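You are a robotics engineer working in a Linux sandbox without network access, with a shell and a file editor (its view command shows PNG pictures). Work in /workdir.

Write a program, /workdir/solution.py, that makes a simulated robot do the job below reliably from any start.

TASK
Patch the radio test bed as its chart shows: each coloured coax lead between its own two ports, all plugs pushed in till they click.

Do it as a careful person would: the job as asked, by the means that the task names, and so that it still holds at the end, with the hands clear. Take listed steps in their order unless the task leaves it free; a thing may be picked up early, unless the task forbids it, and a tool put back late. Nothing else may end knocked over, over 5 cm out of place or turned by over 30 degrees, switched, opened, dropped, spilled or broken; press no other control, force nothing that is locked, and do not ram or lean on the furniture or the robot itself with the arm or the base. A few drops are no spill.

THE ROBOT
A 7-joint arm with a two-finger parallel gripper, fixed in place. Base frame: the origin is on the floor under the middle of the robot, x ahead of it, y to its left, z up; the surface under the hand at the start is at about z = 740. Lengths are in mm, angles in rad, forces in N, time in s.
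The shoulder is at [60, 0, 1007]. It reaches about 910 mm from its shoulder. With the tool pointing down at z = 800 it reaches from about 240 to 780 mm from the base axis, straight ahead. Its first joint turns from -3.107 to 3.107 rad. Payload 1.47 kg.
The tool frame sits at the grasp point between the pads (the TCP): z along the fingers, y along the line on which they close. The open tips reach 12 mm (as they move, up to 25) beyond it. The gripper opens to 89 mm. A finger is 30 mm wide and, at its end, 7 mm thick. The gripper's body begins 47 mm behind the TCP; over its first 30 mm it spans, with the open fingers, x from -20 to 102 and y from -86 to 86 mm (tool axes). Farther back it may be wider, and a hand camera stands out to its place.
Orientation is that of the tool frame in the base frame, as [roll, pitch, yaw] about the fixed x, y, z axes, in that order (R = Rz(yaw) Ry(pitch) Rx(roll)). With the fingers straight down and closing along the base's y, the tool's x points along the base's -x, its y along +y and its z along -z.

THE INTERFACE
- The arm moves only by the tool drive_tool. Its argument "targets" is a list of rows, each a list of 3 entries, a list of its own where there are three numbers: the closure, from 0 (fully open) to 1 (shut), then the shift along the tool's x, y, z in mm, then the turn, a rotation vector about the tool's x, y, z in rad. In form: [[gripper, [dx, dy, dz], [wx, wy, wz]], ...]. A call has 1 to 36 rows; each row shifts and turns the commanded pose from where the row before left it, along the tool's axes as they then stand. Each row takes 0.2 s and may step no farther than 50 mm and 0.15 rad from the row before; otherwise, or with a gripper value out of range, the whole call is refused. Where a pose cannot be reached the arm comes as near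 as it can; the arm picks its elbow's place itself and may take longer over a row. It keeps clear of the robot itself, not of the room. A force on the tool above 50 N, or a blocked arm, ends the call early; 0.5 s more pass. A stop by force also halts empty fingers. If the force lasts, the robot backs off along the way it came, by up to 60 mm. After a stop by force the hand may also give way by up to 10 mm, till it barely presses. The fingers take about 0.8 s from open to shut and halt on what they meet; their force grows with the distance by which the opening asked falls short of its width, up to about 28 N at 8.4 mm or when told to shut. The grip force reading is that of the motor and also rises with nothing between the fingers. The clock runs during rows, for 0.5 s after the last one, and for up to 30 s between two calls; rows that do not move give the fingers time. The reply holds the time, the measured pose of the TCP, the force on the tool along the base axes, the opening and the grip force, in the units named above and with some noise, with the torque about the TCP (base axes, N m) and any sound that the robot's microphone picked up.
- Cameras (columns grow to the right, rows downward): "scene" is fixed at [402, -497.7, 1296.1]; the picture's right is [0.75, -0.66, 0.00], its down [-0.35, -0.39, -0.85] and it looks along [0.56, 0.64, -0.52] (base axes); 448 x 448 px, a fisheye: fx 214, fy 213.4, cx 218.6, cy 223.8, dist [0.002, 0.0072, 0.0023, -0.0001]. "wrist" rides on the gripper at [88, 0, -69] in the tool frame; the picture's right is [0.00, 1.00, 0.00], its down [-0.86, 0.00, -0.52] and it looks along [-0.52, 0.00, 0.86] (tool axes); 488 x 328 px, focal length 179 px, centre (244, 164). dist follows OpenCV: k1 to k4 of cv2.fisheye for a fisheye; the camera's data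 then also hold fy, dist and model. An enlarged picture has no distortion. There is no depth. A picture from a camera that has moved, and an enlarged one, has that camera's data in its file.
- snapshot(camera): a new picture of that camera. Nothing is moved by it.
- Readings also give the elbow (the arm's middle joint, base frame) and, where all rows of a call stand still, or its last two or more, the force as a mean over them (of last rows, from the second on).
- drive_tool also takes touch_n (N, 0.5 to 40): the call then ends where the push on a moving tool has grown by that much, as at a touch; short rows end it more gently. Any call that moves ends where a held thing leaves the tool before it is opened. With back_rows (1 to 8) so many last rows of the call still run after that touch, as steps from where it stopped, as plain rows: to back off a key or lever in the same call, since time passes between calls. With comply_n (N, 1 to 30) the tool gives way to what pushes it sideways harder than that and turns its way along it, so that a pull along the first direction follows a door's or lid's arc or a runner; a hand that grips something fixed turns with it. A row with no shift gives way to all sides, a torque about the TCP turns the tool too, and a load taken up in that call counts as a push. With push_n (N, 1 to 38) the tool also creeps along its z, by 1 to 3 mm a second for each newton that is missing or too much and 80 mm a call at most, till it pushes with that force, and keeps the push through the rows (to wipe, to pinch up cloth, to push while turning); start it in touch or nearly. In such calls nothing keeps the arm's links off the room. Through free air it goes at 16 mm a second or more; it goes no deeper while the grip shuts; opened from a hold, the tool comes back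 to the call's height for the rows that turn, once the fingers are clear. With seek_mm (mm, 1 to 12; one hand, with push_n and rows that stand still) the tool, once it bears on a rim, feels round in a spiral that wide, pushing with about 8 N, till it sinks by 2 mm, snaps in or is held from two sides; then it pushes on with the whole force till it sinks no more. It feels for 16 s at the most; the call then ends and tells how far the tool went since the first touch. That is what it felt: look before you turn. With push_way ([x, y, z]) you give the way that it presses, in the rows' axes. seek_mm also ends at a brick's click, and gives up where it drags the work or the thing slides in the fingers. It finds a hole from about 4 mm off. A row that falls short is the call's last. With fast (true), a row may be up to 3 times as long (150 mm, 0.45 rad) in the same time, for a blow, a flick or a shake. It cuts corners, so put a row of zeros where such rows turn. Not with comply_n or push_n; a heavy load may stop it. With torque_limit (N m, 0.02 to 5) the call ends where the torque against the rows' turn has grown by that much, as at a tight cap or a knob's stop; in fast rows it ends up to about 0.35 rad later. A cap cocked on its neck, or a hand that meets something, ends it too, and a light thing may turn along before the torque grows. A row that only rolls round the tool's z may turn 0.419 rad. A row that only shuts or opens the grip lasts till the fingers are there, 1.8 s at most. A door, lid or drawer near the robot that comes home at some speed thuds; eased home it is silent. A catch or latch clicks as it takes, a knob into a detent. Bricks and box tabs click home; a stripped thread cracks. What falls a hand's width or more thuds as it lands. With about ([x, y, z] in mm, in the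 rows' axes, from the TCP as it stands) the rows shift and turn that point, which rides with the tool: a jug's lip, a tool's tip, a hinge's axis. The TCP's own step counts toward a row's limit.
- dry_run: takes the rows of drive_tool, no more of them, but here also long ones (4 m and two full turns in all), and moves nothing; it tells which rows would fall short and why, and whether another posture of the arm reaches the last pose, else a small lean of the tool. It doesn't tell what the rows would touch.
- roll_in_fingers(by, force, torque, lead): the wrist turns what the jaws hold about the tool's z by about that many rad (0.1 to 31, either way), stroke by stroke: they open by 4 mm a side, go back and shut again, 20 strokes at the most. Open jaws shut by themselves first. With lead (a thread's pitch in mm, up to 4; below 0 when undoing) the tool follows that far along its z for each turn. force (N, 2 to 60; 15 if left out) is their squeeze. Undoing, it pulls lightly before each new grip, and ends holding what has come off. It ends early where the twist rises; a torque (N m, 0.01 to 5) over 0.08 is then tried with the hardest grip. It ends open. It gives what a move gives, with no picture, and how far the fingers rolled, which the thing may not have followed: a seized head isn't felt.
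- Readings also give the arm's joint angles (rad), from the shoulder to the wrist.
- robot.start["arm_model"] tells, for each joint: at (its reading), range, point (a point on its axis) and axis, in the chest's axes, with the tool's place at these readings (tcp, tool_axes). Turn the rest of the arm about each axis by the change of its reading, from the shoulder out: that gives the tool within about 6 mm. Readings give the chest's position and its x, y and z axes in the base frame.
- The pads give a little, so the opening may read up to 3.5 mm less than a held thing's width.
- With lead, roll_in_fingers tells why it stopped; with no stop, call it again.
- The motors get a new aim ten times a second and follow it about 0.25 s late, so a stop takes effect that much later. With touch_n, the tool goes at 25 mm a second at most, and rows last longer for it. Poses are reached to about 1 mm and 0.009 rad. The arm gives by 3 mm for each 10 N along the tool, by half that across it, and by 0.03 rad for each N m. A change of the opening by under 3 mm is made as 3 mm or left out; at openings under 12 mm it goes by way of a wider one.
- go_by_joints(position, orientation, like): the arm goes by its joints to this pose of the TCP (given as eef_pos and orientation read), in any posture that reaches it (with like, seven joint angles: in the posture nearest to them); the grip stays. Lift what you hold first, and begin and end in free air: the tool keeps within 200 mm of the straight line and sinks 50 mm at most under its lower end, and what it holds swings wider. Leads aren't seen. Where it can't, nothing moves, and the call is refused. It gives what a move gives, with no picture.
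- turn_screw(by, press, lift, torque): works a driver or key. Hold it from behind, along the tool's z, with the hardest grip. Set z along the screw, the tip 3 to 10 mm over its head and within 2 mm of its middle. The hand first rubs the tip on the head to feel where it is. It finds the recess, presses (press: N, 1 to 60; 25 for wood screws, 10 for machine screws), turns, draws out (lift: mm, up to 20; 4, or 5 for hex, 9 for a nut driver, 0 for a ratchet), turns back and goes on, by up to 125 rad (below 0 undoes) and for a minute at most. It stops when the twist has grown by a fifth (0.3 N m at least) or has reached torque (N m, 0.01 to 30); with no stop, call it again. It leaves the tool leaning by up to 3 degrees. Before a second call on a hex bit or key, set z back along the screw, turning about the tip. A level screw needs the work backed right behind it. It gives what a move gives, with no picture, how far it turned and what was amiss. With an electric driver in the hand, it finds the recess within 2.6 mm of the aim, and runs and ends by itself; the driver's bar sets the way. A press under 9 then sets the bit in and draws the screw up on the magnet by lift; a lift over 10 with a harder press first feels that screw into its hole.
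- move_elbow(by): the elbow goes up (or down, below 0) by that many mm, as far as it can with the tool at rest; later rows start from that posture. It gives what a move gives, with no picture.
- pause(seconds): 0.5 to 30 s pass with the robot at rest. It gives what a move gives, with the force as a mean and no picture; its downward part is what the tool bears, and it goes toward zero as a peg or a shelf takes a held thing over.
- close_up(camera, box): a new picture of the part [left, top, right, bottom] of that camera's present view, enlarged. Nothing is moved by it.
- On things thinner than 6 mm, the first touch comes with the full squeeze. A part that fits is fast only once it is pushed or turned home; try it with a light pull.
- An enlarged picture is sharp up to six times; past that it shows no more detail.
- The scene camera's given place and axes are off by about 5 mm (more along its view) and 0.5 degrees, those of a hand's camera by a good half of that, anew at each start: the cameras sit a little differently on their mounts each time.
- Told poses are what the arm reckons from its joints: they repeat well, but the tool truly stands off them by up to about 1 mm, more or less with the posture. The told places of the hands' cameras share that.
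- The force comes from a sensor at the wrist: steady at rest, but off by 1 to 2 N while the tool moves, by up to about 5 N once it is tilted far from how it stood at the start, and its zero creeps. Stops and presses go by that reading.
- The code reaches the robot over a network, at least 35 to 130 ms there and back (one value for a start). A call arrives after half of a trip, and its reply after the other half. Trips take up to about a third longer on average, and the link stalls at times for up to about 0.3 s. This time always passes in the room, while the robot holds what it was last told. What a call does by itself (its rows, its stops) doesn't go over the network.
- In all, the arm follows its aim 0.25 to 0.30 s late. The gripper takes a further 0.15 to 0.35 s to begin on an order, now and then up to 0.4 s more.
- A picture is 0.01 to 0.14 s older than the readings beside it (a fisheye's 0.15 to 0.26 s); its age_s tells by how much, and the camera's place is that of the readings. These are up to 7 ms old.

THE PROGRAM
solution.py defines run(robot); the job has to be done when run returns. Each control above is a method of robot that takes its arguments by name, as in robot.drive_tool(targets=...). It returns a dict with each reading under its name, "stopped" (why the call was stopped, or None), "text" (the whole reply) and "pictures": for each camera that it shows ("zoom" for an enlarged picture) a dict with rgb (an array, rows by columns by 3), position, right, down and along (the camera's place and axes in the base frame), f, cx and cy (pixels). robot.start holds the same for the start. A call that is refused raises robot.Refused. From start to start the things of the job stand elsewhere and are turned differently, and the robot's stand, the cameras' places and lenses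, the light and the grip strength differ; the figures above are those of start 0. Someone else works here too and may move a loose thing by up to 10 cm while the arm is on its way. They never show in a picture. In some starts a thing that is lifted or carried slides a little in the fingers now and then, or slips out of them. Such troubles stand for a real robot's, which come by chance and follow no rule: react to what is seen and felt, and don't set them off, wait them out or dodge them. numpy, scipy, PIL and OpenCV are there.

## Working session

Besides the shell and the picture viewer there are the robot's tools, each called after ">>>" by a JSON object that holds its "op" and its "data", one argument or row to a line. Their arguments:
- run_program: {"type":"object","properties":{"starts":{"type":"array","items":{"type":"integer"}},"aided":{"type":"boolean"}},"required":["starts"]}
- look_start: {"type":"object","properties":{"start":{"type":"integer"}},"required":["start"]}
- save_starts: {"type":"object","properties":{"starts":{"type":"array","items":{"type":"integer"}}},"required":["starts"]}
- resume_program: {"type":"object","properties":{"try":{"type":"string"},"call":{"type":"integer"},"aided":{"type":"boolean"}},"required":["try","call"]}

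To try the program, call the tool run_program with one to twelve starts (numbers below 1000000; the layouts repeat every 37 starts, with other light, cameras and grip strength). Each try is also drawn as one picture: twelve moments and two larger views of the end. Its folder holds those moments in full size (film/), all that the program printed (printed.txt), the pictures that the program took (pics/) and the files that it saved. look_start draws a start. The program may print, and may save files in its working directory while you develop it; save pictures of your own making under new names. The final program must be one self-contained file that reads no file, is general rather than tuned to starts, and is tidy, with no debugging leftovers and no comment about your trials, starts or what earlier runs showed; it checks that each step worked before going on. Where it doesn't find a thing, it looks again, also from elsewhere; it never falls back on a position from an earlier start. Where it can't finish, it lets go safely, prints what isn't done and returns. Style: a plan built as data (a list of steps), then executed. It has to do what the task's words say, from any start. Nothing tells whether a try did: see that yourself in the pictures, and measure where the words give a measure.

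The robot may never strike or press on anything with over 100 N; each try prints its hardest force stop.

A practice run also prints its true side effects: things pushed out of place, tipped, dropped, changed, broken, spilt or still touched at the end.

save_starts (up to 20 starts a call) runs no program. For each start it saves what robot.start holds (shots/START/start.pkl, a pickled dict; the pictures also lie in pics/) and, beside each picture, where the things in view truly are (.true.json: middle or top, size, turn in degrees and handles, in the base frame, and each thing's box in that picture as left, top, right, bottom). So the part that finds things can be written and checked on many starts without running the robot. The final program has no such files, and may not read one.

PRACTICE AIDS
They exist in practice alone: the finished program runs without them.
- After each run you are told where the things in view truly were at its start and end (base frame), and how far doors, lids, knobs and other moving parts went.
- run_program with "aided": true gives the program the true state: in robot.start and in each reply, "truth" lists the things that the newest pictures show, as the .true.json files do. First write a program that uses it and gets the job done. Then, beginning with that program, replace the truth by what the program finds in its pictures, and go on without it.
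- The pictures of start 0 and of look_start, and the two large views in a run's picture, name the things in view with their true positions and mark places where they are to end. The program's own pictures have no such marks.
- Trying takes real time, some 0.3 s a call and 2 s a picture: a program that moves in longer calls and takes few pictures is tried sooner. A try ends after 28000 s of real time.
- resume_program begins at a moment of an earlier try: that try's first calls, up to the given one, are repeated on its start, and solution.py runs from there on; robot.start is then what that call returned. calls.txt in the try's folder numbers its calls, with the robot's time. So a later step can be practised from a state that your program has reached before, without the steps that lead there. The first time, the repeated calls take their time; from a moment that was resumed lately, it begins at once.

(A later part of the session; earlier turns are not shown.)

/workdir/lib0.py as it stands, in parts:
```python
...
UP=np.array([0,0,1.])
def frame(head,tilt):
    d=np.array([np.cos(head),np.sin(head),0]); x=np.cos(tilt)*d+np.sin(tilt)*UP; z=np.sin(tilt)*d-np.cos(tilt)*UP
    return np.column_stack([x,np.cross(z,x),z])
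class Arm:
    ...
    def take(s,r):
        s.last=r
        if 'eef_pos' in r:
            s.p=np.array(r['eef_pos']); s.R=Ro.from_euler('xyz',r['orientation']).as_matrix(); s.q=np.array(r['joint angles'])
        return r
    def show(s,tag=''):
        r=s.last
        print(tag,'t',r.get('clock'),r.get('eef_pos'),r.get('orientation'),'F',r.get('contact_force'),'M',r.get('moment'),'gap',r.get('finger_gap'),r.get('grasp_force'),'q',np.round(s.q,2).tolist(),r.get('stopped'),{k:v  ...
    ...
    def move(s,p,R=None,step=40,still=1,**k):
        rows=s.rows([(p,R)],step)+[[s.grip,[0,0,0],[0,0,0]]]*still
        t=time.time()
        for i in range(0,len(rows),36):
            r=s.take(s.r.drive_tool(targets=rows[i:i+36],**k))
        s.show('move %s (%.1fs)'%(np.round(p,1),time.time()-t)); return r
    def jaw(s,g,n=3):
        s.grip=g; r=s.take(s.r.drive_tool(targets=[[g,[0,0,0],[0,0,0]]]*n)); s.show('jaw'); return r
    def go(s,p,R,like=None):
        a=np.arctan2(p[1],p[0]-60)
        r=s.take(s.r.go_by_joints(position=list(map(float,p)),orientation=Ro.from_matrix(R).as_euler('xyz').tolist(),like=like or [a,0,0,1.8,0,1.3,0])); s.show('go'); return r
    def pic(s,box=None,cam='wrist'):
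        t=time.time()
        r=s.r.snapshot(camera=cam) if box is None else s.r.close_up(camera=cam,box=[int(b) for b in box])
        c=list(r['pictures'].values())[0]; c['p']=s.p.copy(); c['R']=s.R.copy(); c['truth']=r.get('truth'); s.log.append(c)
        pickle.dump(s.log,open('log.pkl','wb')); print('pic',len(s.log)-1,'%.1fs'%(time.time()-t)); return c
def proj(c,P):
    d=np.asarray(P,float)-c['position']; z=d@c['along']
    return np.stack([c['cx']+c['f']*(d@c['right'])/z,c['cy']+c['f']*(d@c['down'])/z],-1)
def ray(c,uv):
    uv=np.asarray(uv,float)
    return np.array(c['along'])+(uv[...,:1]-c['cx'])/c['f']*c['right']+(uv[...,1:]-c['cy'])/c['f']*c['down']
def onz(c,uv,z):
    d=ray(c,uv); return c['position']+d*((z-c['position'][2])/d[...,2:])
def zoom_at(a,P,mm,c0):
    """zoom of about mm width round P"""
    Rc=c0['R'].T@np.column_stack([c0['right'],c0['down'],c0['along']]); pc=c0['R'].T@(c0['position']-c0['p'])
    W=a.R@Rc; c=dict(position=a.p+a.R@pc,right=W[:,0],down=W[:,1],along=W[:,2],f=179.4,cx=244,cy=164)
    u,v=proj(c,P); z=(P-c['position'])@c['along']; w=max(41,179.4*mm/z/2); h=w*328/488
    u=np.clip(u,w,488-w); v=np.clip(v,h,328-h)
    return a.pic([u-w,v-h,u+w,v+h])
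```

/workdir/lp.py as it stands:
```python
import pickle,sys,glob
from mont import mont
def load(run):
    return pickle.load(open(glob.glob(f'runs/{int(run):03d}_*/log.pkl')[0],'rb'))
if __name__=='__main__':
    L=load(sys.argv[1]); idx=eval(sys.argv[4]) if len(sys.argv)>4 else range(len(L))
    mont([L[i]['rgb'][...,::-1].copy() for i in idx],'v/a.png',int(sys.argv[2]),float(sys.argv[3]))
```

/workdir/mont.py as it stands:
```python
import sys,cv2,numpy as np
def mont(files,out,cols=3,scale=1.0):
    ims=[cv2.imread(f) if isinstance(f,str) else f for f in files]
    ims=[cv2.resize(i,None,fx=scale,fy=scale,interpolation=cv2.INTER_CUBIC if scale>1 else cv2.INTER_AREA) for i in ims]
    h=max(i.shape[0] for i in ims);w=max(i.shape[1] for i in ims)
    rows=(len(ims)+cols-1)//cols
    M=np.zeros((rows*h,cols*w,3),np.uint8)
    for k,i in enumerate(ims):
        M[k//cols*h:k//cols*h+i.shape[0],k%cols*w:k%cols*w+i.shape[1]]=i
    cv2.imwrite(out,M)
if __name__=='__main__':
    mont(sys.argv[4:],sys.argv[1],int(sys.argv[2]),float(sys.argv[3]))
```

View /workdir/v/a.png

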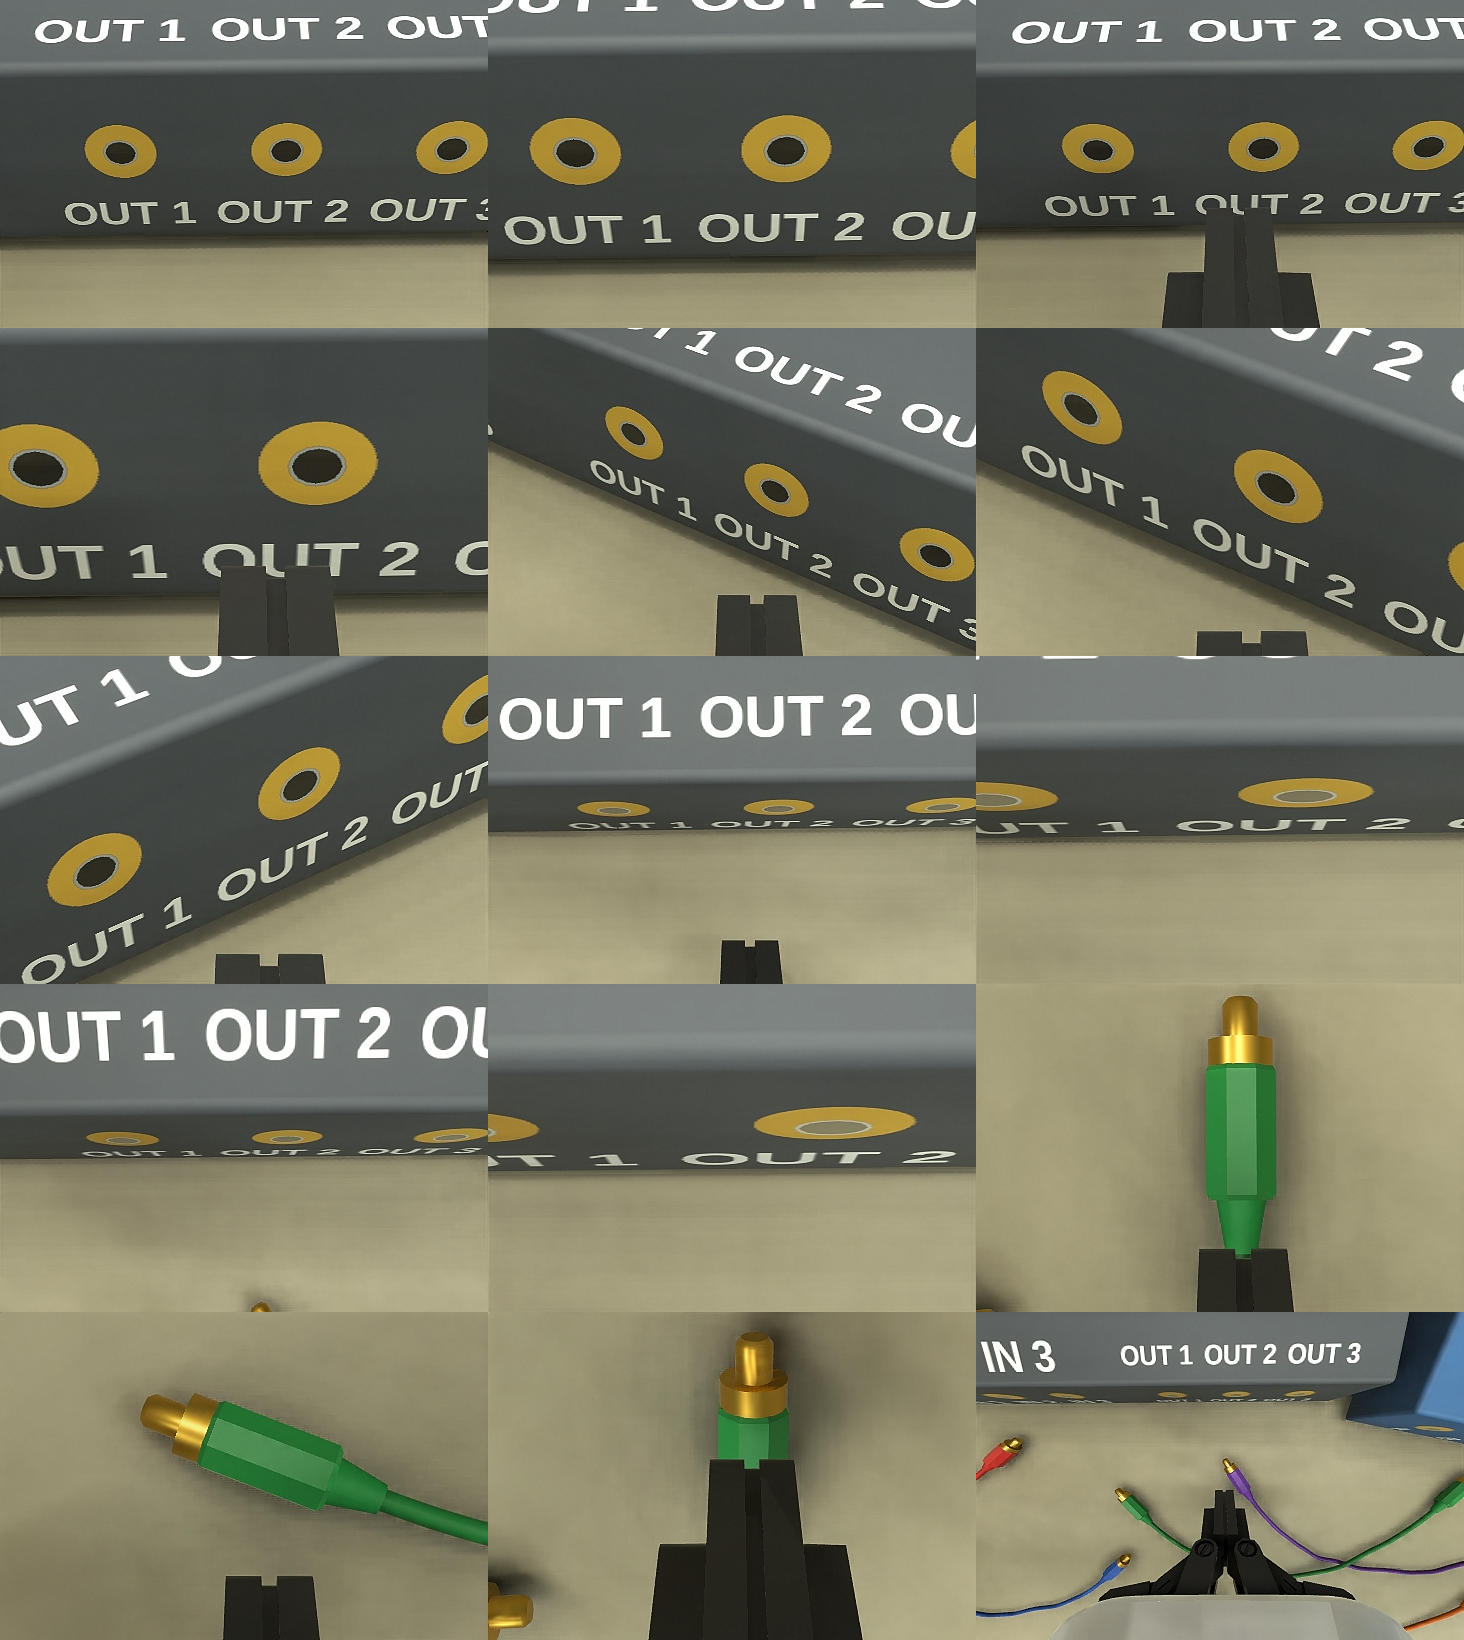

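```bash
cd /workdir; cat > ba0.py <<'E'
from lib0 import *
from lp import load
from scipy.optimize import least_squares
L=load(6)
h=np.radians(49); d=np.array([np.cos(h),np.sin(h),0]); l=np.cross(UP,d)
P0=np.array([470,481,780.])-80*d-75*l
obs=[]
for i in [2,3,5,6,8,9,11,12,14,15,17,18]:
    c=L[i]; hsv=cv2.cvtColor(c['rgb'],cv2.COLOR_RGB2HSV)
    m=((hsv[...,0]>15)&(hsv[...,0]<28)&(hsv[...,1]>125)&(hsv[...,2]>100)).astype(np.uint8)
    for k in cv2.findContours(m,cv2.RETR_EXTERNAL,cv2.CHAIN_APPROX_NONE)[0]:
        k=k[:,0]
        if len(k)<60 or k.min()<2 or k[:,0].max()>485 or k[:,1].max()>325: continue
        r=ray(c,k.mean(0)); X=c['position']+r*((P0-c['position'])@d)/(r@d)
        j=int(round((X-P0)@l/40)); 
        if abs(X[2]-780)>25: continue
        print(i,j,((X-P0)@l).round(1),X[2].round(1)); obs.append((i,j,k[::4].astype(float)))
def cam(c,x):
    W=np.column_stack([c['right'],c['down'],c['along']])@Ro.from_rotvec(x[3:6]).as_matrix()
    return dict(position=c['position']+c['R']@x[:3],right=W[:,0],down=W[:,1],along=W[:,2],f=c['f']*(1+x[6]),cx=c['cx']-.5,cy=c['cy']-.5)
def res(x):
    out=[]; n=np.array([np.cos(h+x[10]),np.sin(h+x[10]),0]); ll=np.cross(UP,n)
    for i,j,k in obs:
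        c=cam(L[i],x); P=P0+x[7:10]+j*x[11]*ll; r=ray(c,k); X=c['position']+r*(((P-c['position'])@n)/(r@n))[:,None]
        out.append((np.linalg.norm(X-P,axis=1)-x[12])*np.abs(r@n).mean())
    return np.concatenate(out+[x[:3]/30,x[3:6]*10,x[6:7]*10])
s=least_squares(res,[0]*11+[40,8]); x=s.x
print(x.round(4),np.std(s.fun)); print('port',P0+x[7:10],(x[7:10]@d,x[7:10]@l))
for i in [1,4,7,10,19]:
    c=L[i]; print((c['R'].T@(c['position']-c['p'])).round(2),(c['R'].T@c['along']).round(4),c['f'],c['cx'],c['cy'])
c=cam(L[19],x)
for n,uv in dict(tip=(264,11),pinl=(246,35),pinr=(282,35),col=(264,51),coll=(232,65),colr=(297,65),b0=(264,80),bl=(230,150),br=(300,150),b1=(265,216),cl=(242,218),cr=(290,218),c1=(267,272)).items():
    print(n,onz(c,np.array(uv),746.5).round(1))
c=cam(L[20],x)
for n,uv in dict(tip=(143,95),col=(183,108),b0=(210,119),b1=(333,166),c1=(384,186),ca=(450,205),cb=(445,226)).items():
    print(n,onz(c,np.array(uv),746.5).round(1))
E
python3 ba0.py
```

```text
2 1 32.5 785.8
2 0 -11.3 786.3
3 1 32.3 785.8
3 0 -11.2 786.2
5 1 31.8 786.8
5 0 -10.8 787.2
6 0 -11.0 787.0
8 -1 -54.2 790.1
8 0 -11.7 789.7
8 1 31.1 789.0
9 0 -11.7 789.5
9 1 30.9 789.2
11 1 31.9 785.1
11 0 -11.6 785.3
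11 -1 -54.7 785.9
12 1 32.1 785.0
12 0 -11.4 785.5
14 1 28.8 798.7
14 0 -9.7 800.4
15 0 -9.7 800.2
17 1 29.2 794.5
17 0 -9.1 797.1
18 0 -9.5 795.8
[-2.54000e-01 -2.62350e+00 -7.54320e+00 -3.30000e-03 -4.20000e-03
  2.10000e-03  1.44000e-02  6.40200e+00 -5.16890e+00 -3.20500e-01
  6.90000e-03  4.50671e+01  9.35520e+00] 0.20166795248067174
port [480.52053835 366.24995214 779.67950137] (np.float64(0.2991337214731356), np.float64(-8.222756053765158))
[ 87.54   0.47 -70.14] [-5.164e-01  8.000e-04  8.564e-01] 179.4 244.0 164.0
[ 87.5    0.14 -70.71] [-5.166e-01  4.000e-04  8.562e-01] 179.4 244.0 164.0
[ 88.06   0.12 -69.91] [-5.175e-01  6.000e-04  8.557e-01] 179.4 244.0 164.0
[ 87.37   0.21 -70.2 ] [-5.167e-01  7.000e-04  8.562e-01] 179.4 244.0 164.0
[ 87.68   0.18 -69.88] [-5.17e-01 -6.00e-04  8.56e-01] 865.2 246.4 197.8
tip [340.1 380.8 746.5]
pinl [336.5 376.4 746.5]
pinr [343.3 376.1 746.5]
col [339.8 373.2 746.5]
coll [333.6 370.8 746.5]
colr [345.9 370.3 746.5]
b0 [339.5 367.7 746.5]
bl [332.6 354.8 746.5]
br [345.8 354.2 746.5]
b1 [338.7 342.  746.5]
cl [334.3 341.8 746.5]
cr [343.4 341.5 746.5]
c1 [338.6 331.5 746.5]
tip [340.2 380.6 746.5]
col [340.3 372.7 746.5]
b0 [340.  367.1 746.5]
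b1 [339.2 342.2 746.5]
c1 [338.8 331.8 746.5]
ca [339.4 318.9 746.5]
cb [335.4 318.5 746.5]
```

```bash
cd /workdir; cat > exp.py <<'E'
def run(robot):
    a=Arm(robot)
    h=np.radians(49.3); d=np.array([np.cos(h),np.sin(h),0]); sh=np.array([60,0,0]); l=np.cross(UP,d)
    a.go(sh+380*d+1050*UP,frame(h,0))
    c0=a.pic()
    print(robot.snapshot(camera='wrist')['text'])
    a.jaw(1-13/89)
    a.move([370,300,780],frame(h,0))
    a.move([370,300,755],step=3,still=0,touch_n=3)
    a.move([370,300,780])
    a.jaw(1-25/89)
    a.move([370,300,755],step=3,still=0,touch_n=3)
    a.move([370,300,800])
    G=np.array([339.4,356.3,746.5]); H=np.radians(88); e=frame(H,0)[:,0]
    a.move(G-6*e+50*UP,frame(H,0)); zoom_at(a,G,90,c0)
    a.move(G-6*e+20.5*UP,step=10); zoom_at(a,G+10*e,20,c0)
    a.jaw(1); zoom_at(a,G+10*e,20,c0)
    def hand(): return zoom_at(a,a.p+a.R@np.array([20,0,20.]),20,c0)
    a.move(G-6*e+100*UP); hand(); a.pic()
    P=np.array([480.5,366.2,779.8])+45*l
    T=P-30*d+20.5*UP
    a.move(T-30*d+50*UP,frame(h,0)); hand(); a.pic()
    a.move(T-30*d); hand(); a.pic()
    a.move(T-4*d); hand()
    for i in range(14):
        r=a.take(robot.drive_tool(targets=[[1,[1.5,0,0],[0,0,0]]]+[[1,[0,0,0],[0,0,0]]]*2))
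        a.show('push %d %s'%(i,((a.p-T)@np.column_stack([d,l,UP])).round(1)))
        if 'click' in r['text'] or np.linalg.norm(r['contact_force'])>38: print(r['text']); break
    hand(); a.pic(cam='scene')
    a.jaw(1-25/89); hand()
    a.move(a.p+80*UP); a.move(a.p-60*d,frame(h,.5)); a.pic(); zoom_at(a,P-20*d,90,c0)
E
cat lib0.py exp.py > solution.py
```

```text
(no output)
```

>>> {"op": "run_program", "data": {
  "starts": [0]
}}

```text
start 0: the program ran to its end; ended at 48 s after 49 calls; force stops 0; side effects: none; picture: runs/007_start0/film.png
truly, at the start (base frame, mm): red coax lead middle [138.0, 576.0, 743.0]; red coax plug middle [94.0, 748.0, 746.0], turned -14.0 degrees; red coax plug middle [284.0, 475.0, 746.0], turned -96.0 degrees; yellow coax lead middle [86.0, 293.0, 740.0]; yellow coax plug middle [12.0, 454.0, 746.0], turned -4.0 degrees; yellow coax plug middle [247.0, 219.0, 746.0], turned -86.0 degrees; blue coax lead middle [108.0, 396.0, 743.0]; blue coax plug middle [38.0, 558.0, 746.0], turned -5.0 degrees; blue coax plug middle [268.0, 319.0, 746.0], turned -87.0 degrees; green coax lead middle [424.0, 204.0, 745.0]; green coax plug middle [339.0, 356.0, 746.0], turned -2.0 degrees; orange coax lead middle [402.0, 84.0, 743.0]; orange coax plug middle [329.0, 245.0, 746.0], turned -4.0 degrees; orange coax plug middle [564.0, 11.0, 746.0], turned -86.0 degrees; purple coax lead middle [499.0, 140.0, 743.0]; purple coax plug middle [438.0, 308.0, 746.0], turned -7.0 degrees
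truly, at the end (base frame, mm): red coax lead middle [138.0, 576.0, 743.0]; red coax plug middle [284.0, 475.0, 746.0], turned -96.0 degrees; yellow coax lead middle [86.0, 293.0, 740.0]; yellow coax plug middle [12.0, 454.0, 746.0], turned -4.0 degrees; yellow coax plug middle [247.0, 219.0, 746.0], turned -86.0 degrees; blue coax lead middle [108.0, 396.0, 743.0]; blue coax plug middle [268.0, 319.0, 746.0], turned -87.0 degrees; green coax lead middle [445.0, 228.0, 756.0]; green coax plug middle [436.0, 383.0, 780.0], turned -41.0 degrees; green coax plug middle [591.0, 155.0, 746.0], turned -80.0 degrees; orange coax lead middle [402.0, 84.0, 743.0]; orange coax plug middle [329.0, 245.0, 746.0], turned -4.0 degrees; orange coax plug middle [564.0, 11.0, 746.0], turned -86.0 degrees; purple coax lead middle [499.0, 140.0, 743.0]; purple coax plug middle [438.0, 308.0, 746.0], turned -7.0 degrees; channel emulator middle [470.0, 481.0, 774.0], turned -41.0 degrees
0.41, 0.02, 2.01, -0.01, 0.72, -0.06] None {'mean force': [-4.17, -4.96, 2.51]}
push 6 [ 3.3 -0.   0.6] t 34.2 [429.0, 375.3, 800.9] [-3.14, 0.002, 0.86] F [-5.4, -6.5, 3.5] M [-0.04, 0.05, -0.01] gap 12.9 27.9 q [0.78, 0.42, 0.02, 2.0, -0.01, 0.72, -0.06] None {'mean force': [-5.38, -6.41, 3.43]}
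push 7 [ 3.7 -0.1  0.8] t 35.4 [429.3, 375.5, 801.1] [-3.14, 0.006, 0.86] F [-6.7, -7.8, 4.1] M [-0.07, 0.04, -0.01] gap 12.9 28.1 q [0.78, 0.42, 0.02, 2.0, -0.01, 0.73, -0.06] None {'mean force': [-6.55, -7.79, 4.28]}
push 8 [6.2 0.  0.8] t 36.6 [430.8, 377.5, 801.1] [-3.14, 0.006, 0.86] F [-6.1, -7.3, 3.5] M [-0.08, 0.09, -0.01] gap 12.9 27.8 q [0.78, 0.43, 0.02, 1.99, -0.01, 0.73, -0.06] None {'mean force': [-6.18, -7.26, 3.45], 'heard': 'snap'}
push 9 [ 7.5 -0.3  0.8] t 37.8 [431.9, 378.3, 801.1] [-3.14, 0.006, 0.86] F [-6.2, -7.1, 3.7] M [-0.1, 0.06, 0.0] gap 12.9 27.7 q [0.78, 0.43, 0.02, 1.98, -0.01, 0.74, -0.06] None {'mean force': [-6.15, -7.22, 3.55]}
push 10 [ 7.8 -0.3  0.9] t 39.0 [432.1, 378.5, 801.2] [-3.14, 0.006, 0.86] F [-7.5, -8.8, 4.7] M [-0.08, 0.07, 0.03] gap 12.9 28.5 q [0.78, 0.43, 0.02, 1.98, -0.01, 0.74, -0.06] None {'mean force': [-7.53, -8.83, 4.68]}
push 11 [ 7.8 -0.3  0.9] t 40.1 [432.1, 378.5, 801.2] [-3.14, 0.006, 0.86] F [-9.8, -11.0, 5.9] M [-0.07, 0.03, 0.03] gap 12.9 27.0 q [0.78, 0.43, 0.02, 1.98, -0.01, 0.74, -0.06] None {'mean force': [-9.75, -11.18, 6.11]}
push 12 [ 7.9 -0.3  0.9] t 41.3 [432.2, 378.6, 801.2] [-3.142, 0.011, 0.86] F [-12.1, -15.2, 8.5] M [-0.08, 0.03, 0.04] gap 12.9 27.4 q [0.78, 0.44, 0.02, 1.97, -0.01, 0.74, -0.06] None {'mean force': [-11.87, -15.02, 8.23]}
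push 13 [ 8.  -0.3  0.8] t 42.5 [432.3, 378.7, 801.1] [-3.14, 0.014, 0.86] F [-14.2, -15.8, 9.6] M [-0.15, 0.11, 0.02] gap 12.9 27.7 q [0.78, 0.44, 0.02, 1.97, -0.01, 0.75, -0.06] None {'mean force': [-14.18, -16.03, 9.54]}
pic 11 0.3s
pic 12 0.4s
jaw t 44.7 [432.5, 379.2, 800.4] [-3.14, 0.014, 0.86] F [0.1, 0.0, -0.1] M [0.0, 0.01, 0.0] gap 24.9 0.0 q [0.78, 0.44, 0.02, 1.97, -0.01, 0.75, -0.06] None {'mean force': [-0.16, -0.27, 0.05]}
pic 13 0.3s
move [432.5 379.2 880.4] (0.5s) t 45.9 [436.8, 385.5, 881.2] [-3.14, -0.005, 0.86] F [0.0, 0.1, -0.2] M [-0.01, 0.01, -0.01] gap 24.9 0.1 q [0.77, 0.31, 0.03, 1.9, -0.01, 0.93, -0.06] None {}
move [397.7 340.  881.2] (0.7s) t 47.7 [397.5, 339.1, 880.9] [-3.14, -0.494, 0.862] F [0.1, 0.3, -0.1] M [-0.06, 0.04, -0.03] gap 24.9 0.0 q [0.76, -0.05, 0.05, 2.59, 0.24, 0.11, -0.28] None {}
pic 14 0.4s
pic 15 0.2s
```

```bash
cd /workdir; grep -v '^pic' runs/007_start0/printed.txt | sed -e 's/ q \[[^]]*\]//' | cut -c1-200 | head -44; python3 lp.py 7 4 0.8 "range(1,16)"
```

```text
go t 2.3 [308.0, 287.6, 1049.6] [-3.138, -0.003, 0.859] F [0.2, 0.2, -0.1] M [-0.02, 0.02, -0.01] gap 88.8 0.0 None {}
taken
jaw t 4.5 [307.6, 287.9, 1049.7] [-3.14, -0.004, 0.862] F [0.1, 0.1, 0.2] M [-0.01, 0.01, -0.02] gap 13.2 0.1 None {'mean force': [0.11, 0.11, -0.05]}
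move [370 300 780] (0.9s) t 6.7 [370.2, 299.0, 780.3] [-3.138, 0.003, 0.862] F [0.2, 0.2, 0.0] M [-0.03, 0.02, -0.01] gap 13.2 0.0 None {}
move [370 300 755] (1.0s) t 8.7 [369.7, 299.5, 765.3] [-3.14, 0.002, 0.862] F [0.0, 0.0, 0.3] M [0.01, 0.01, 0.0] gap 13.2 0.0 stopped in row 7: the force on the tool changed by as much as was asked; 
move [370 300 780] (0.4s) t 9.7 [369.8, 299.8, 780.1] [-3.14, 0.002, 0.86] F [0.0, -0.1, -0.1] M [0.01, 0.01, -0.02] gap 13.2 0.0 None {}
jaw t 11.3 [369.9, 299.8, 780.0] [-3.14, 0.002, 0.862] F [0.1, 0.0, -0.2] M [0.0, 0.01, -0.02] gap 25.2 0.1 None {'mean force': [0.06, 0.05, -0.15]}
move [370 300 755] (1.7s) t 13.6 [370.3, 300.2, 765.2] [-3.14, 0.002, 0.86] F [-0.2, -0.1, 0.8] M [-0.03, -0.01, -0.01] gap 25.2 0.0 stopped in row 7: the force on the tool changed by as much as was a
move [370 300 800] (0.7s) t 14.5 [370.2, 299.9, 799.9] [-3.14, 0.002, 0.862] F [0.2, 0.1, -0.1] M [0.0, 0.04, 0.0] gap 25.2 0.1 None {}
move [339.2 350.3 796.5] (0.8s) t 16.5 [338.0, 350.8, 795.9] [-3.141, 0.005, 1.534] F [0.3, 0.0, -0.1] M [0.01, 0.06, 0.0] gap 25.2 0.0 None {}
move [339.2 350.3 767. ] (0.6s) t 18.0 [340.4, 350.0, 767.4] [3.141, 0.005, 1.532] F [0.2, 0.1, 0.0] M [0.0, 0.04, -0.01] gap 25.2 0.1 None {}
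jaw t 19.9 [340.3, 350.0, 767.5] [3.141, 0.005, 1.532] F [0.2, 0.1, 0.1] M [0.0, 0.02, -0.01] gap 12.9 28.1 None {'mean force': [0.18, 0.04, 0.0]}
move [339.2 350.3 846.5] (1.8s) t 21.1 [338.9, 350.6, 846.3] [3.141, 0.005, 1.532] F [0.1, 0.1, -0.2] M [0.0, 0.01, -0.01] gap 12.9 27.7 None {}
move [407.3 350.1 850.3] (2.6s) t 23.2 [407.7, 349.9, 850.9] [-3.141, -0.005, 0.859] F [0.0, -0.1, -0.2] M [0.01, 0.0, -0.01] gap 12.9 28.0 None {}
move [407.3 350.1 800.3] (2.3s) t 24.6 [406.8, 349.5, 799.8] [-3.141, -0.004, 0.861] F [0.0, 0.2, -0.3] M [-0.01, 0.0, -0.01] gap 12.9 27.8 None {}
move [424.2 369.8 800.3] (1.7s) t 25.8 [423.7, 369.8, 800.6] [-3.141, -0.005, 0.861] F [0.1, 0.1, -0.3] M [-0.01, 0.03, 0.0] gap 12.9 27.8 None {}
push 0 [-2.5  0.5  0.1] t 27.1 [424.8, 371.2, 800.4] [-3.141, -0.004, 0.861] F [0.1, 0.0, -0.1] M [0.01, 0.03, 0.0] gap 12.9 28.2 None {'mean force': [0.11, -0.01, -0.33]}
push 1 [-0.9  0.   0.7] t 28.3 [426.2, 372.1, 801.0] [-3.141, -0.006, 0.859] F [1.0, -0.7, 0.5] M [0.0, 0.01, -0.03] gap 12.9 28.0 None {'mean force': [0.45, -0.48, 0.25]}
push 2 [-0.2 -0.   0.7] t 29.4 [426.7, 372.6, 801.0] [-3.141, -0.004, 0.861] F [-0.3, -1.1, 0.1] M [-0.04, 0.03, -0.02] gap 12.9 27.9 None {'mean force': [-0.16, -1.18, 0.5]}
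push 3 [1.  0.2 0.8] t 30.6 [427.3, 373.7, 801.1] [-3.141, -0.002, 0.861] F [-1.8, -2.5, 0.9] M [-0.02, 0.04, -0.01] gap 12.9 28.0 None {'mean force': [-1.8, -2.44, 0.96]}
push 4 [1.7 0.2 0.8] t 31.8 [427.8, 374.2, 801.1] [3.141, 0.0, 0.86] F [-3.6, -4.4, 1.9] M [-0.04, 0.04, -0.01] gap 12.9 27.7 None {'mean force': [-3.28, -4.04, 1.87]}
push 5 [ 2.3 -0.   0.8] t 33.0 [428.3, 374.5, 801.1] [-3.14, 0.0, 0.86] F [-4.1, -4.8, 2.5] M [-0.07, 0.04, -0.01] gap 12.9 27.9 None {'mean force': [-4.17, -4.96, 2.51]}
push 6 [ 3.3 -0.   0.6] t 34.2 [429.0, 375.3, 800.9] [-3.14, 0.002, 0.86] F [-5.4, -6.5, 3.5] M [-0.04, 0.05, -0.01] gap 12.9 27.9 None {'mean force': [-5.38, -6.41, 3.43]}
push 7 [ 3.7 -0.1  0.8] t 35.4 [429.3, 375.5, 801.1] [-3.14, 0.006, 0.86] F [-6.7, -7.8, 4.1] M [-0.07, 0.04, -0.01] gap 12.9 28.1 None {'mean force': [-6.55, -7.79, 4.28]}
push 8 [6.2 0.  0.8] t 36.6 [430.8, 377.5, 801.1] [-3.14, 0.006, 0.86] F [-6.1, -7.3, 3.5] M [-0.08, 0.09, -0.01] gap 12.9 27.8 None {'mean force': [-6.18, -7.26, 3.45], 'heard': 'snap'}
push 9 [ 7.5 -0.3  0.8] t 37.8 [431.9, 378.3, 801.1] [-3.14, 0.006, 0.86] F [-6.2, -7.1, 3.7] M [-0.1, 0.06, 0.0] gap 12.9 27.7 None {'mean force': [-6.15, -7.22, 3.55]}
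push 10 [ 7.8 -0.3  0.9] t 39.0 [432.1, 378.5, 801.2] [-3.14, 0.006, 0.86] F [-7.5, -8.8, 4.7] M [-0.08, 0.07, 0.03] gap 12.9 28.5 None {'mean force': [-7.53, -8.83, 4.68]}
push 11 [ 7.8 -0.3  0.9] t 40.1 [432.1, 378.5, 801.2] [-3.14, 0.006, 0.86] F [-9.8, -11.0, 5.9] M [-0.07, 0.03, 0.03] gap 12.9 27.0 None {'mean force': [-9.75, -11.18, 6.11]}
push 12 [ 7.9 -0.3  0.9] t 41.3 [432.2, 378.6, 801.2] [-3.142, 0.011, 0.86] F [-12.1, -15.2, 8.5] M [-0.08, 0.03, 0.04] gap 12.9 27.4 None {'mean force': [-11.87, -15.02, 8.23]}
push 13 [ 8.  -0.3  0.8] t 42.5 [432.3, 378.7, 801.1] [-3.14, 0.014, 0.86] F [-14.2, -15.8, 9.6] M [-0.15, 0.11, 0.02] gap 12.9 27.7 None {'mean force': [-14.18, -16.03, 9.54]}
jaw t 44.7 [432.5, 379.2, 800.4] [-3.14, 0.014, 0.86] F [0.1, 0.0, -0.1] M [0.0, 0.01, 0.0] gap 24.9 0.0 None {'mean force': [-0.16, -0.27, 0.05]}
move [432.5 379.2 880.4] (0.5s) t 45.9 [436.8, 385.5, 881.2] [-3.14, -0.005, 0.86] F [0.0, 0.1, -0.2] M [-0.01, 0.01, -0.01] gap 24.9 0.1 None {}
move [397.7 340.  881.2] (0.7s) t 47.7 [397.5, 339.1, 880.9] [-3.14, -0.494, 0.862] F [0.1, 0.3, -0.1] M [-0.06, 0.04, -0.03] gap 24.9 0.0 None {}
```

View /workdir/v/a.png

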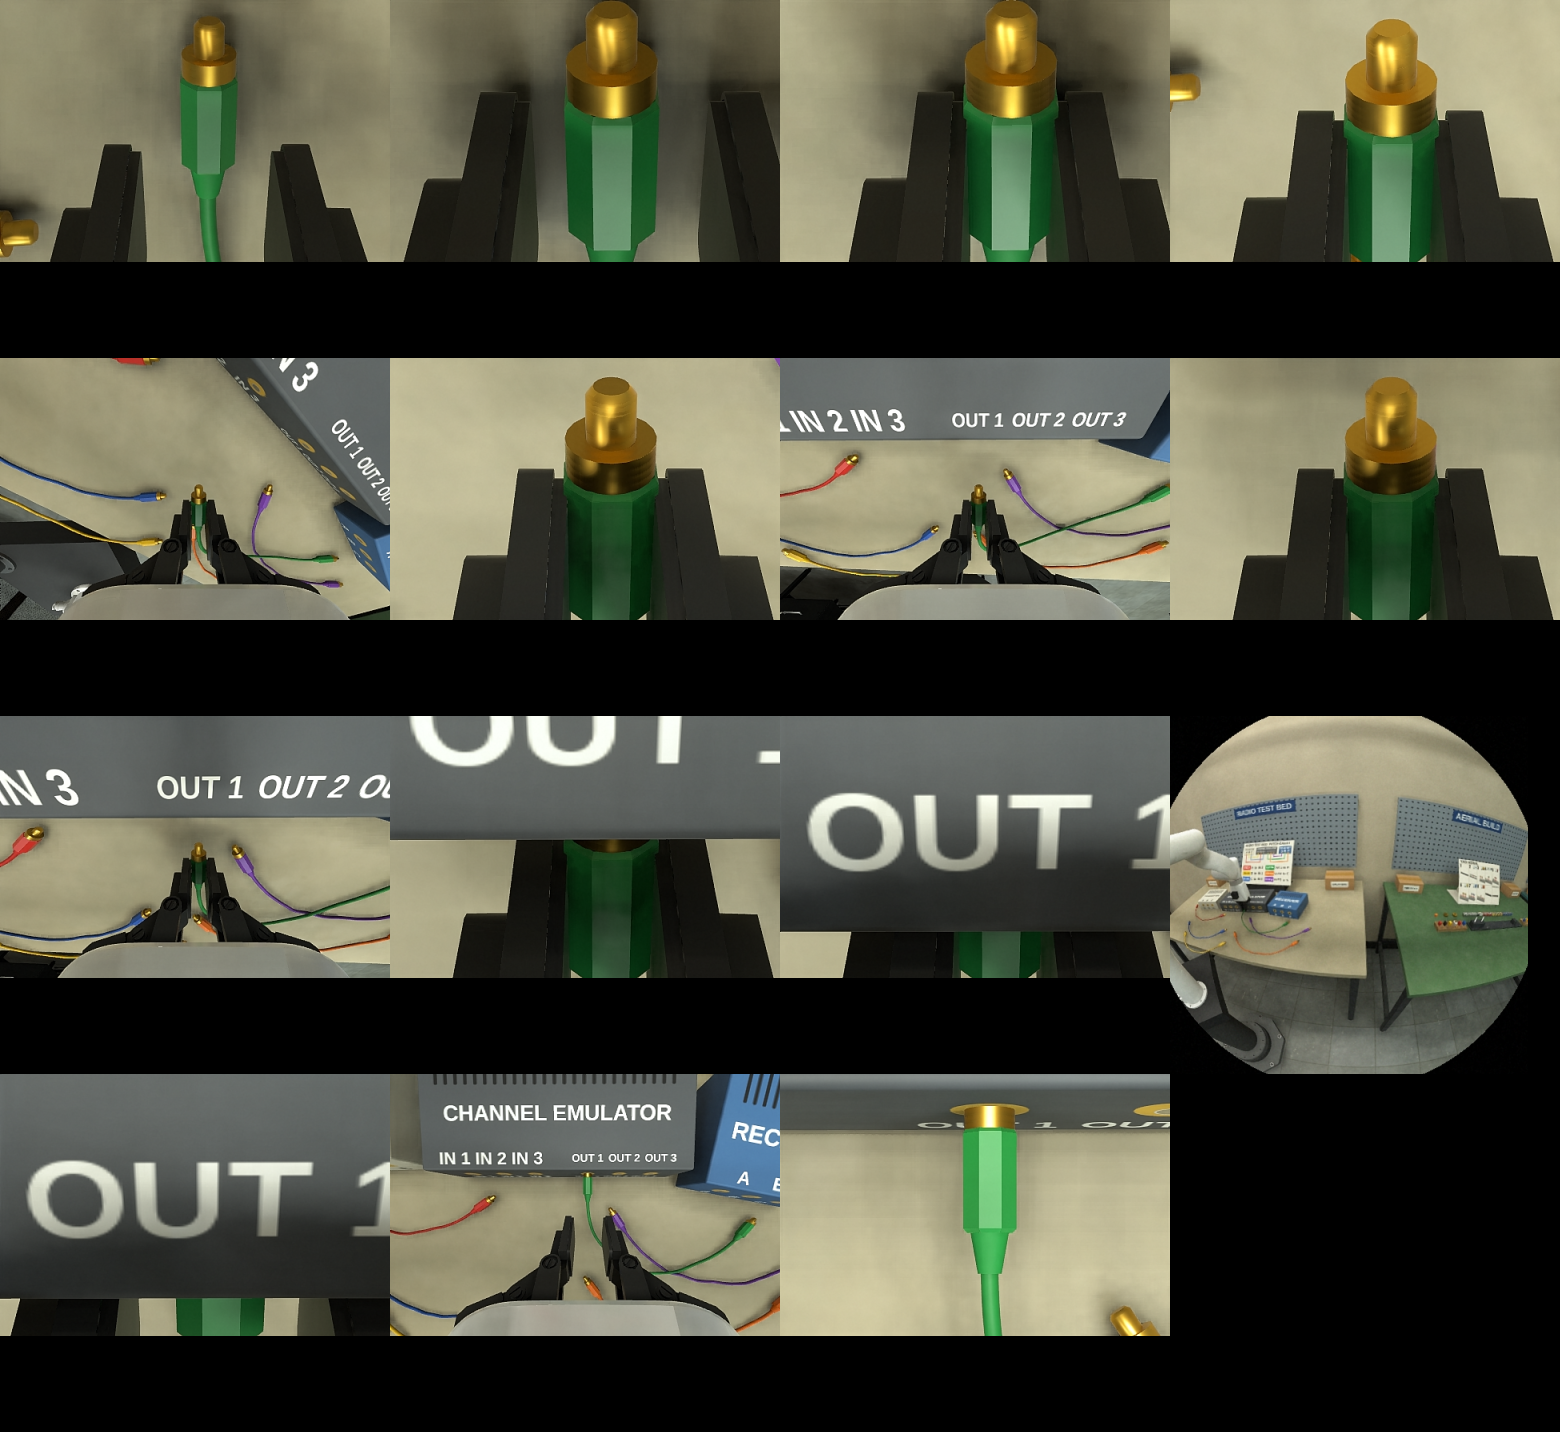

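```bash
cd /workdir; sed -n 20,30p runs/007_start0/calls.txt | tr '\n' ';'; cat > exp.py <<'E'
def run(robot):
    a=Arm(robot); a.grip=1
    h=np.radians(49.3); d=np.array([np.cos(h),np.sin(h),0]); l=np.cross(UP,d)
    T=np.array([480.5,366.2,779.8])+45*l-30*d+20.5*UP; B=np.column_stack([d,l,UP])
    def call(tag,rows,g=1,**k):
        t=time.time(); r=a.take(robot.drive_tool(targets=[[g,list(map(float,x)),[0,0,0]] for x in rows],**k))
        print(tag,'t',r['clock'],'%.1fs'%(time.time()-t),'pos',((a.p-T)@B).round(1),'F',(np.array(r.get('mean force',r['contact_force']))@B).round(1),r['stopped'],{k:v for k,v in r.items() if k not in ('clock','eef_pos','orientation','contact_force','moment','finger_gap','grasp_force','joint angles','elbow','chest position','chest axes','truth','pictures','text','stopped','arm_model',"joints allow a turn about the tool's z of",'mean force')})
        return r
    Z=[0,0,0]
    def goto(x):
        e=a.R.T@(T+B@np.array(x)-a.p); call('goto %s'%x,[e,Z])
    for off in [[0,1.0],[1.5,0],[0,-2],[2.5,1.5]]:
        goto([-4]+off)
        call('touch',[[1,0,0]]*9,touch_n=4)
        call('still',[Z]*3)
        call('back',[[-7,0,0],Z])
    goto([-2,2.5,1.5])
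    call('touch',[[1,0,0]]*9,touch_n=2)
    r=call('seek',[Z]*3,push_n=20,push_way=[1,0,0],seek_mm=5); print(r['text'])
    call('still',[Z]*3)
    call('push',[Z]*6,push_n=25,push_way=[1,0,0])
    call('still',[Z]*3)
    call('pull',[[-1,0,0]]*2+[Z]*2)
    call('pull',[[-1,0,0]]*2+[Z]*2)
    for i in range(7): call('pull',[[-1,0,0]]*2+[Z]*2)
E
cat lib0.py exp.py > solution.py
```

```text
20 23.2 s drive_tool;21 23.3 s close_up;22 23.4 s snapshot;23 24.6 s drive_tool;24 24.7 s close_up;25 24.8 s snapshot;26 25.8 s drive_tool;27 25.9 s close_up;28 27.1 s drive_tool;29 28.3 s drive_tool;30 29.4 s drive_tool;
```

>>> {"op": "resume_program", "data": {
  "try": "007_start0",
  "call": 26
}}

```text
start 0: the program ran to its end; ended at 71 s after 31 calls; force stops 0; side effects: bed green lead a is still touched; picture: runs/008_start0/film.png
truly, at the start (base frame, mm): red coax lead middle [138.0, 576.0, 743.0]; red coax plug middle [94.0, 748.0, 746.0], turned -14.0 degrees; red coax plug middle [284.0, 475.0, 746.0], turned -96.0 degrees; yellow coax lead middle [86.0, 293.0, 740.0]; yellow coax plug middle [12.0, 454.0, 746.0], turned -4.0 degrees; yellow coax plug middle [247.0, 219.0, 746.0], turned -86.0 degrees; blue coax lead middle [108.0, 396.0, 743.0]; blue coax plug middle [38.0, 558.0, 746.0], turned -5.0 degrees; blue coax plug middle [268.0, 319.0, 746.0], turned -87.0 degrees; green coax lead middle [424.0, 204.0, 745.0]; green coax plug middle [339.0, 356.0, 746.0], turned -2.0 degrees; orange coax lead middle [402.0, 84.0, 743.0]; orange coax plug middle [329.0, 245.0, 746.0], turned -4.0 degrees; orange coax plug middle [564.0, 11.0, 746.0], turned -86.0 degrees; purple coax lead middle [499.0, 140.0, 743.0]; purple coax plug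 middle [438.0, 308.0, 746.0], turned -7.0 degrees
truly, at the end (base frame, mm): red coax lead middle [138.0, 576.0, 743.0]; yellow coax lead middle [86.0, 293.0, 740.0]; yellow coax plug middle [12.0, 454.0, 746.0], turned -4.0 degrees; yellow coax plug middle [247.0, 219.0, 746.0], turned -86.0 degrees; blue coax lead middle [108.0, 396.0, 743.0]; blue coax plug middle [268.0, 319.0, 746.0], turned -87.0 degrees; green coax lead middle [444.0, 227.0, 755.0]; green coax plug middle [434.0, 381.0, 780.0], turned -41.0 degrees; green coax plug middle [591.0, 155.0, 746.0], turned -80.0 degrees; orange coax lead middle [402.0, 84.0, 743.0]; orange coax plug middle [329.0, 245.0, 746.0], turned -4.0 degrees; orange coax plug middle [564.0, 11.0, 746.0], turned -86.0 degrees; purple coax lead middle [499.0, 140.0, 743.0]; purple coax plug middle [438.0, 308.0, 746.0], turned -7.0 degrees; channel emulator middle [470.0, 481.0, 774.0], turned -41.0 degrees; receiver middle [666.0, 267.0, 774.0], turned -52.0 degrees
ce on the tool changed by as much as was asked; the commanded pose now lies on the row's line, as far along as the tool got"}
still t 45.4 1.1s pos [-0.2  2.5  1.7] F [-0.3  0.1 -0.2] None {}
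back t 46.4 1.2s pos [-7.3  2.6  1.9] F [ 0.3 -0.1 -0.3] None {}
goto [-2, 2.5, 1.5] t 47.4 1.3s pos [-1.7  2.5  0.8] F [ 0.2  0.3 -0.1] None {}
touch t 48.8 2.0s pos [-0.2  2.4  0.6] F [-0.3  0.2 -0.3] stopped in row 4: the force on the tool changed by as much as was asked; the commanded pose now lies on the row's line, as far along as the tool got {'stopped in row 4': "the force on the tool changed by as much as was asked; the commanded pose now lies on the row's line, as far along as the tool got"}
seek t 54.4 8.2s pos [ 8.1 -0.2  1.9] F [-8.6  0.4  1.2] stopped in row 3: it sank and bears again, or is held from two sides; the commanded pose is now the measured one {'the tool went since the first touch': [7.5, 4.8, 2.1], 'heard': 'snap', 'stopped in row 3': 'it sank and bears again, or is held from two sides; the commanded pose is now the measured one'}
clock: 54.4
eef_pos: [432.3, 378.8, 802.2]
orientation: [-3.135, 0.049, 0.864]
contact_force: [-0.3, -0.4, -0.7]
mean force: [-5.88, -6.27, 1.17]
moment: [-0.02, 0.0, -0.01]
finger_gap: 12.9
grasp_force: 27.6
joint angles: [0.766, 0.454, 0.028, 1.929, -0.012, 0.808, -0.061]
elbow: [185.2, 122.9, 1247.0]
joints allow a turn about the tool's z of: [3.665, -3.665]
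the tool went since the first touch: [7.5, 4.8, 2.1]
chest position: [-0.1, 0.0, 1007.1]
chest axes: [[1.0, 0.0, 0.0], [0.0, 1.0, 0.0], [0.0, 0.0, 1.0]]
heard: snap
stopped in row 3: it sank and bears again, or is held from two sides; the commanded pose is now the measured one
still t 55.6 1.2s pos [ 8.1 -0.2  1.9] F [-0.9  0.  -0.1] None {}
push t 57.4 2.4s pos [10.2 -0.3  0.3] F [-20.3   0.7   9. ] None {}
still t 58.6 1.2s pos [10.2 -0.3  0.3] F [-23.4   0.8   9.4] None {}
pull t 60.0 1.4s pos [10.  -0.3  0.2] F [-19.5   0.6   7.7] None {}
pull t 61.4 1.3s pos [ 9.9 -0.3  0. ] F [-15.    0.5   5.8] None {}
pull t 62.7 1.3s pos [ 9.9 -0.3  0. ] F [-12.4   0.4   4.8] None {}
pull t 64.1 1.1s pos [ 9.7 -0.3 -0.1] F [-7.6  0.2  2.6] None {}
pull t 65.5 1.2s pos [ 9.6 -0.3 -0.2] F [-2.8  0.  -1.7] None {}
pull t 66.9 1.2s pos [ 9.2 -0.1 -0.1] F [ 1.3 -0.1 -5.6] None {}
pull t 68.3 1.3s pos [ 9.1 -0.1 -0.2] F [ 6.2 -0.3 -8.2] None {}
pull t 69.7 1.3s pos [ 8.6 -0.1 -0.2] F [ 9.7 -0.4 -9.5] None {}
pull t 71.1 1.6s pos [ 6.1 -0.1 -0.1] F [ 9.9 -0.6 -9.4] None {}
```

```bash
cd /workdir; cut -c1-110 runs/008_start0/printed.txt | head -17; python3 - <<'E'
from lib0 import *
from lp import load
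from mont import mont
L=load(5)
mont([L[i]['rgb'][...,::-1].copy() for i in (10,11,12)],'v/a.png',3,1.2)
for i in (10,11,12): print({k:v for k,v in L[i].items() if k not in('rgb','truth')})
E
```

```text
goto [-4, 0, 1.0] t 26.8 1.4s pos [-4.3 -0.5  1.2] F [ 0.1 -0.1 -0.3] None {}
touch t 29.0 3.7s pos [ 1.4 -0.2  0.5] F [-0.6 -0.1 -0.6] stopped in row 8: the force on the tool changed by a
still t 30.2 1.1s pos [ 1.4 -0.2  0.5] F [-0.2 -0.  -0.4] None {}
back t 31.2 1.4s pos [-5.9 -0.   0.9] F [ 0.4  0.1 -0.5] None {}
goto [-4, 1.5, 0] t 32.2 1.4s pos [-3.8  1.2 -0.3] F [ 0.2 -0.1 -0.3] None {}
touch t 33.8 2.2s pos [-0.7  0.2  0.1] F [ 0.8 -2.   0.7] stopped in row 5: the force on the tool changed by a
still t 35.0 1.1s pos [-0.8  0.3  0.1] F [ 0.7 -2.4  0.4] None {}
back t 36.0 1.2s pos [-8.5  1.4  0.1] F [ 0.1  0.1 -0.1] None {}
goto [-4, 0, -2] t 36.9 1.2s pos [-3.6  0.1 -2.1] F [-0.1  0.1 -0.2] None {}
touch t 38.8 2.5s pos [-0.1  0.2 -2.5] F [-0.6 -0.1 -0.3] stopped in row 7: the force on the tool changed by a
still t 40.0 1.1s pos [-0.5  0.1 -1.8] F [-0.3  0.  -0.2] None {}
back t 41.0 1.2s pos [-7.   0.2 -1.9] F [ 0.1 -0.  -0.2] None {}
goto [-4, 2.5, 1.5] t 42.0 1.2s pos [-4.8  2.6  1.4] F [-0.1  0.2 -0.3] None {}
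touch t 44.2 3.0s pos [-0.3  2.4  0.7] F [-0.6  0.1 -0.1] stopped in row 8: the force on the tool changed by a
still t 45.4 1.1s pos [-0.2  2.5  1.7] F [-0.3  0.1 -0.2] None {}
back t 46.4 1.2s pos [-7.3  2.6  1.9] F [ 0.3 -0.1 -0.3] None {}
goto [-2, 2.5, 1.5] t 47.4 1.3s pos [-1.7  2.5  0.8] F [ 0.2  0.3 -0.1] None {}
{'position': array([407. , 347.4, 961.9]), 'right': array([ 0.7059, -0.7083,  0.0047]), 'down': array([-0.6841, -0.6834, -0.255 ]), 'along': array([ 0.1838,  0.1768, -0.967 ]), 'f': 179.4, 'cx': 244.0, 'cy': 164.0, 'age_s': 0.042, 'p': array([399.8, 339.4, 850.2]), 'R': array([[ 0.48937396,  0.70771279,  0.50956427],
       [ 0.49488769, -0.70648536,  0.50592946],
       [ 0.71805244,  0.00458838, -0.69597388]])}
{'position': array([407. , 347.4, 961.9]), 'right': array([ 0.7059, -0.7083,  0.0047]), 'down': array([-0.6841, -0.6834, -0.255 ]), 'along': array([ 0.1838,  0.1768, -0.967 ]), 'f': 717.5, 'cx': 244.0, 'cy': 96.0, 'age_s': 0.022, 'p': array([399.8, 339.4, 850.2]), 'R': array([[ 0.48937396,  0.70771279,  0.50956427],
       [ 0.49488769, -0.70648536,  0.50592946],
       [ 0.71805244,  0.00458838, -0.69597388]])}
{'position': array([407. , 347.4, 961.9]), 'right': array([ 0.7059, -0.7083,  0.0047]), 'down': array([-0.6841, -0.6834, -0.255 ]), 'along': array([ 0.1838,  0.1768, -0.967 ]), 'f': 717.5, 'cx': 244.0, 'cy': 96.0, 'age_s': 0.027, 'p': array([399.8, 339.4, 850.2]), 'R': array([[ 0.48937396,  0.70771279,  0.50956427],
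       [ 0.49488769, -0.70648536,  0.50592946],
       [ 0.71805244,  0.00458838, -0.69597388]])}
```

```bash
cd /workdir; python3 - <<'E'
from lib0 import *
from lp import load
from mont import mont
L=load(5)
ims=[]
for i in (13,):
    c=L[i]; R=c['R']
    W=R.T@np.column_stack([c['right'],c['down'],c['along']])
    cc=dict(position=np.array([87.4,-2.3,-77.7]),right=W[:,0],down=W[:,1],along=W[:,2],f=c['f']*1.014,cx=c['cx']-.5,cy=c['cy']-.5)
    for X in (15,):
        y,z=np.meshgrid(np.arange(-80,80,.2),np.arange(35,-60,-.2))
        uv=proj(cc,np.stack([y*0+X,y,z],-1)).astype(np.float32)
        im=cv2.remap(c['rgb'],uv[...,0],uv[...,1],cv2.INTER_CUBIC)[...,::-1].copy()
        im=(255*(im/255.)**.6).astype(np.uint8)
        for yy in range(-80,81,10): cv2.line(im,((yy+80)*5,0),((yy+80)*5,475),(0,0,255),1); cv2.putText(im,str(yy),((yy+80)*5+2,12),0,.4,(0,0,0))
        for zz in range(25,-60,-10): cv2.line(im,(0,(35-zz)*5),(800,(35-zz)*5),(255,0,0),1); cv2.putText(im,'h%d'%(25-zz),(2,(35-zz)*5-2),0,.4,(0,0,0))
        ims.append(im)
mont(ims,'v/a.png',1,1)
E
```

```text
(no output)
```

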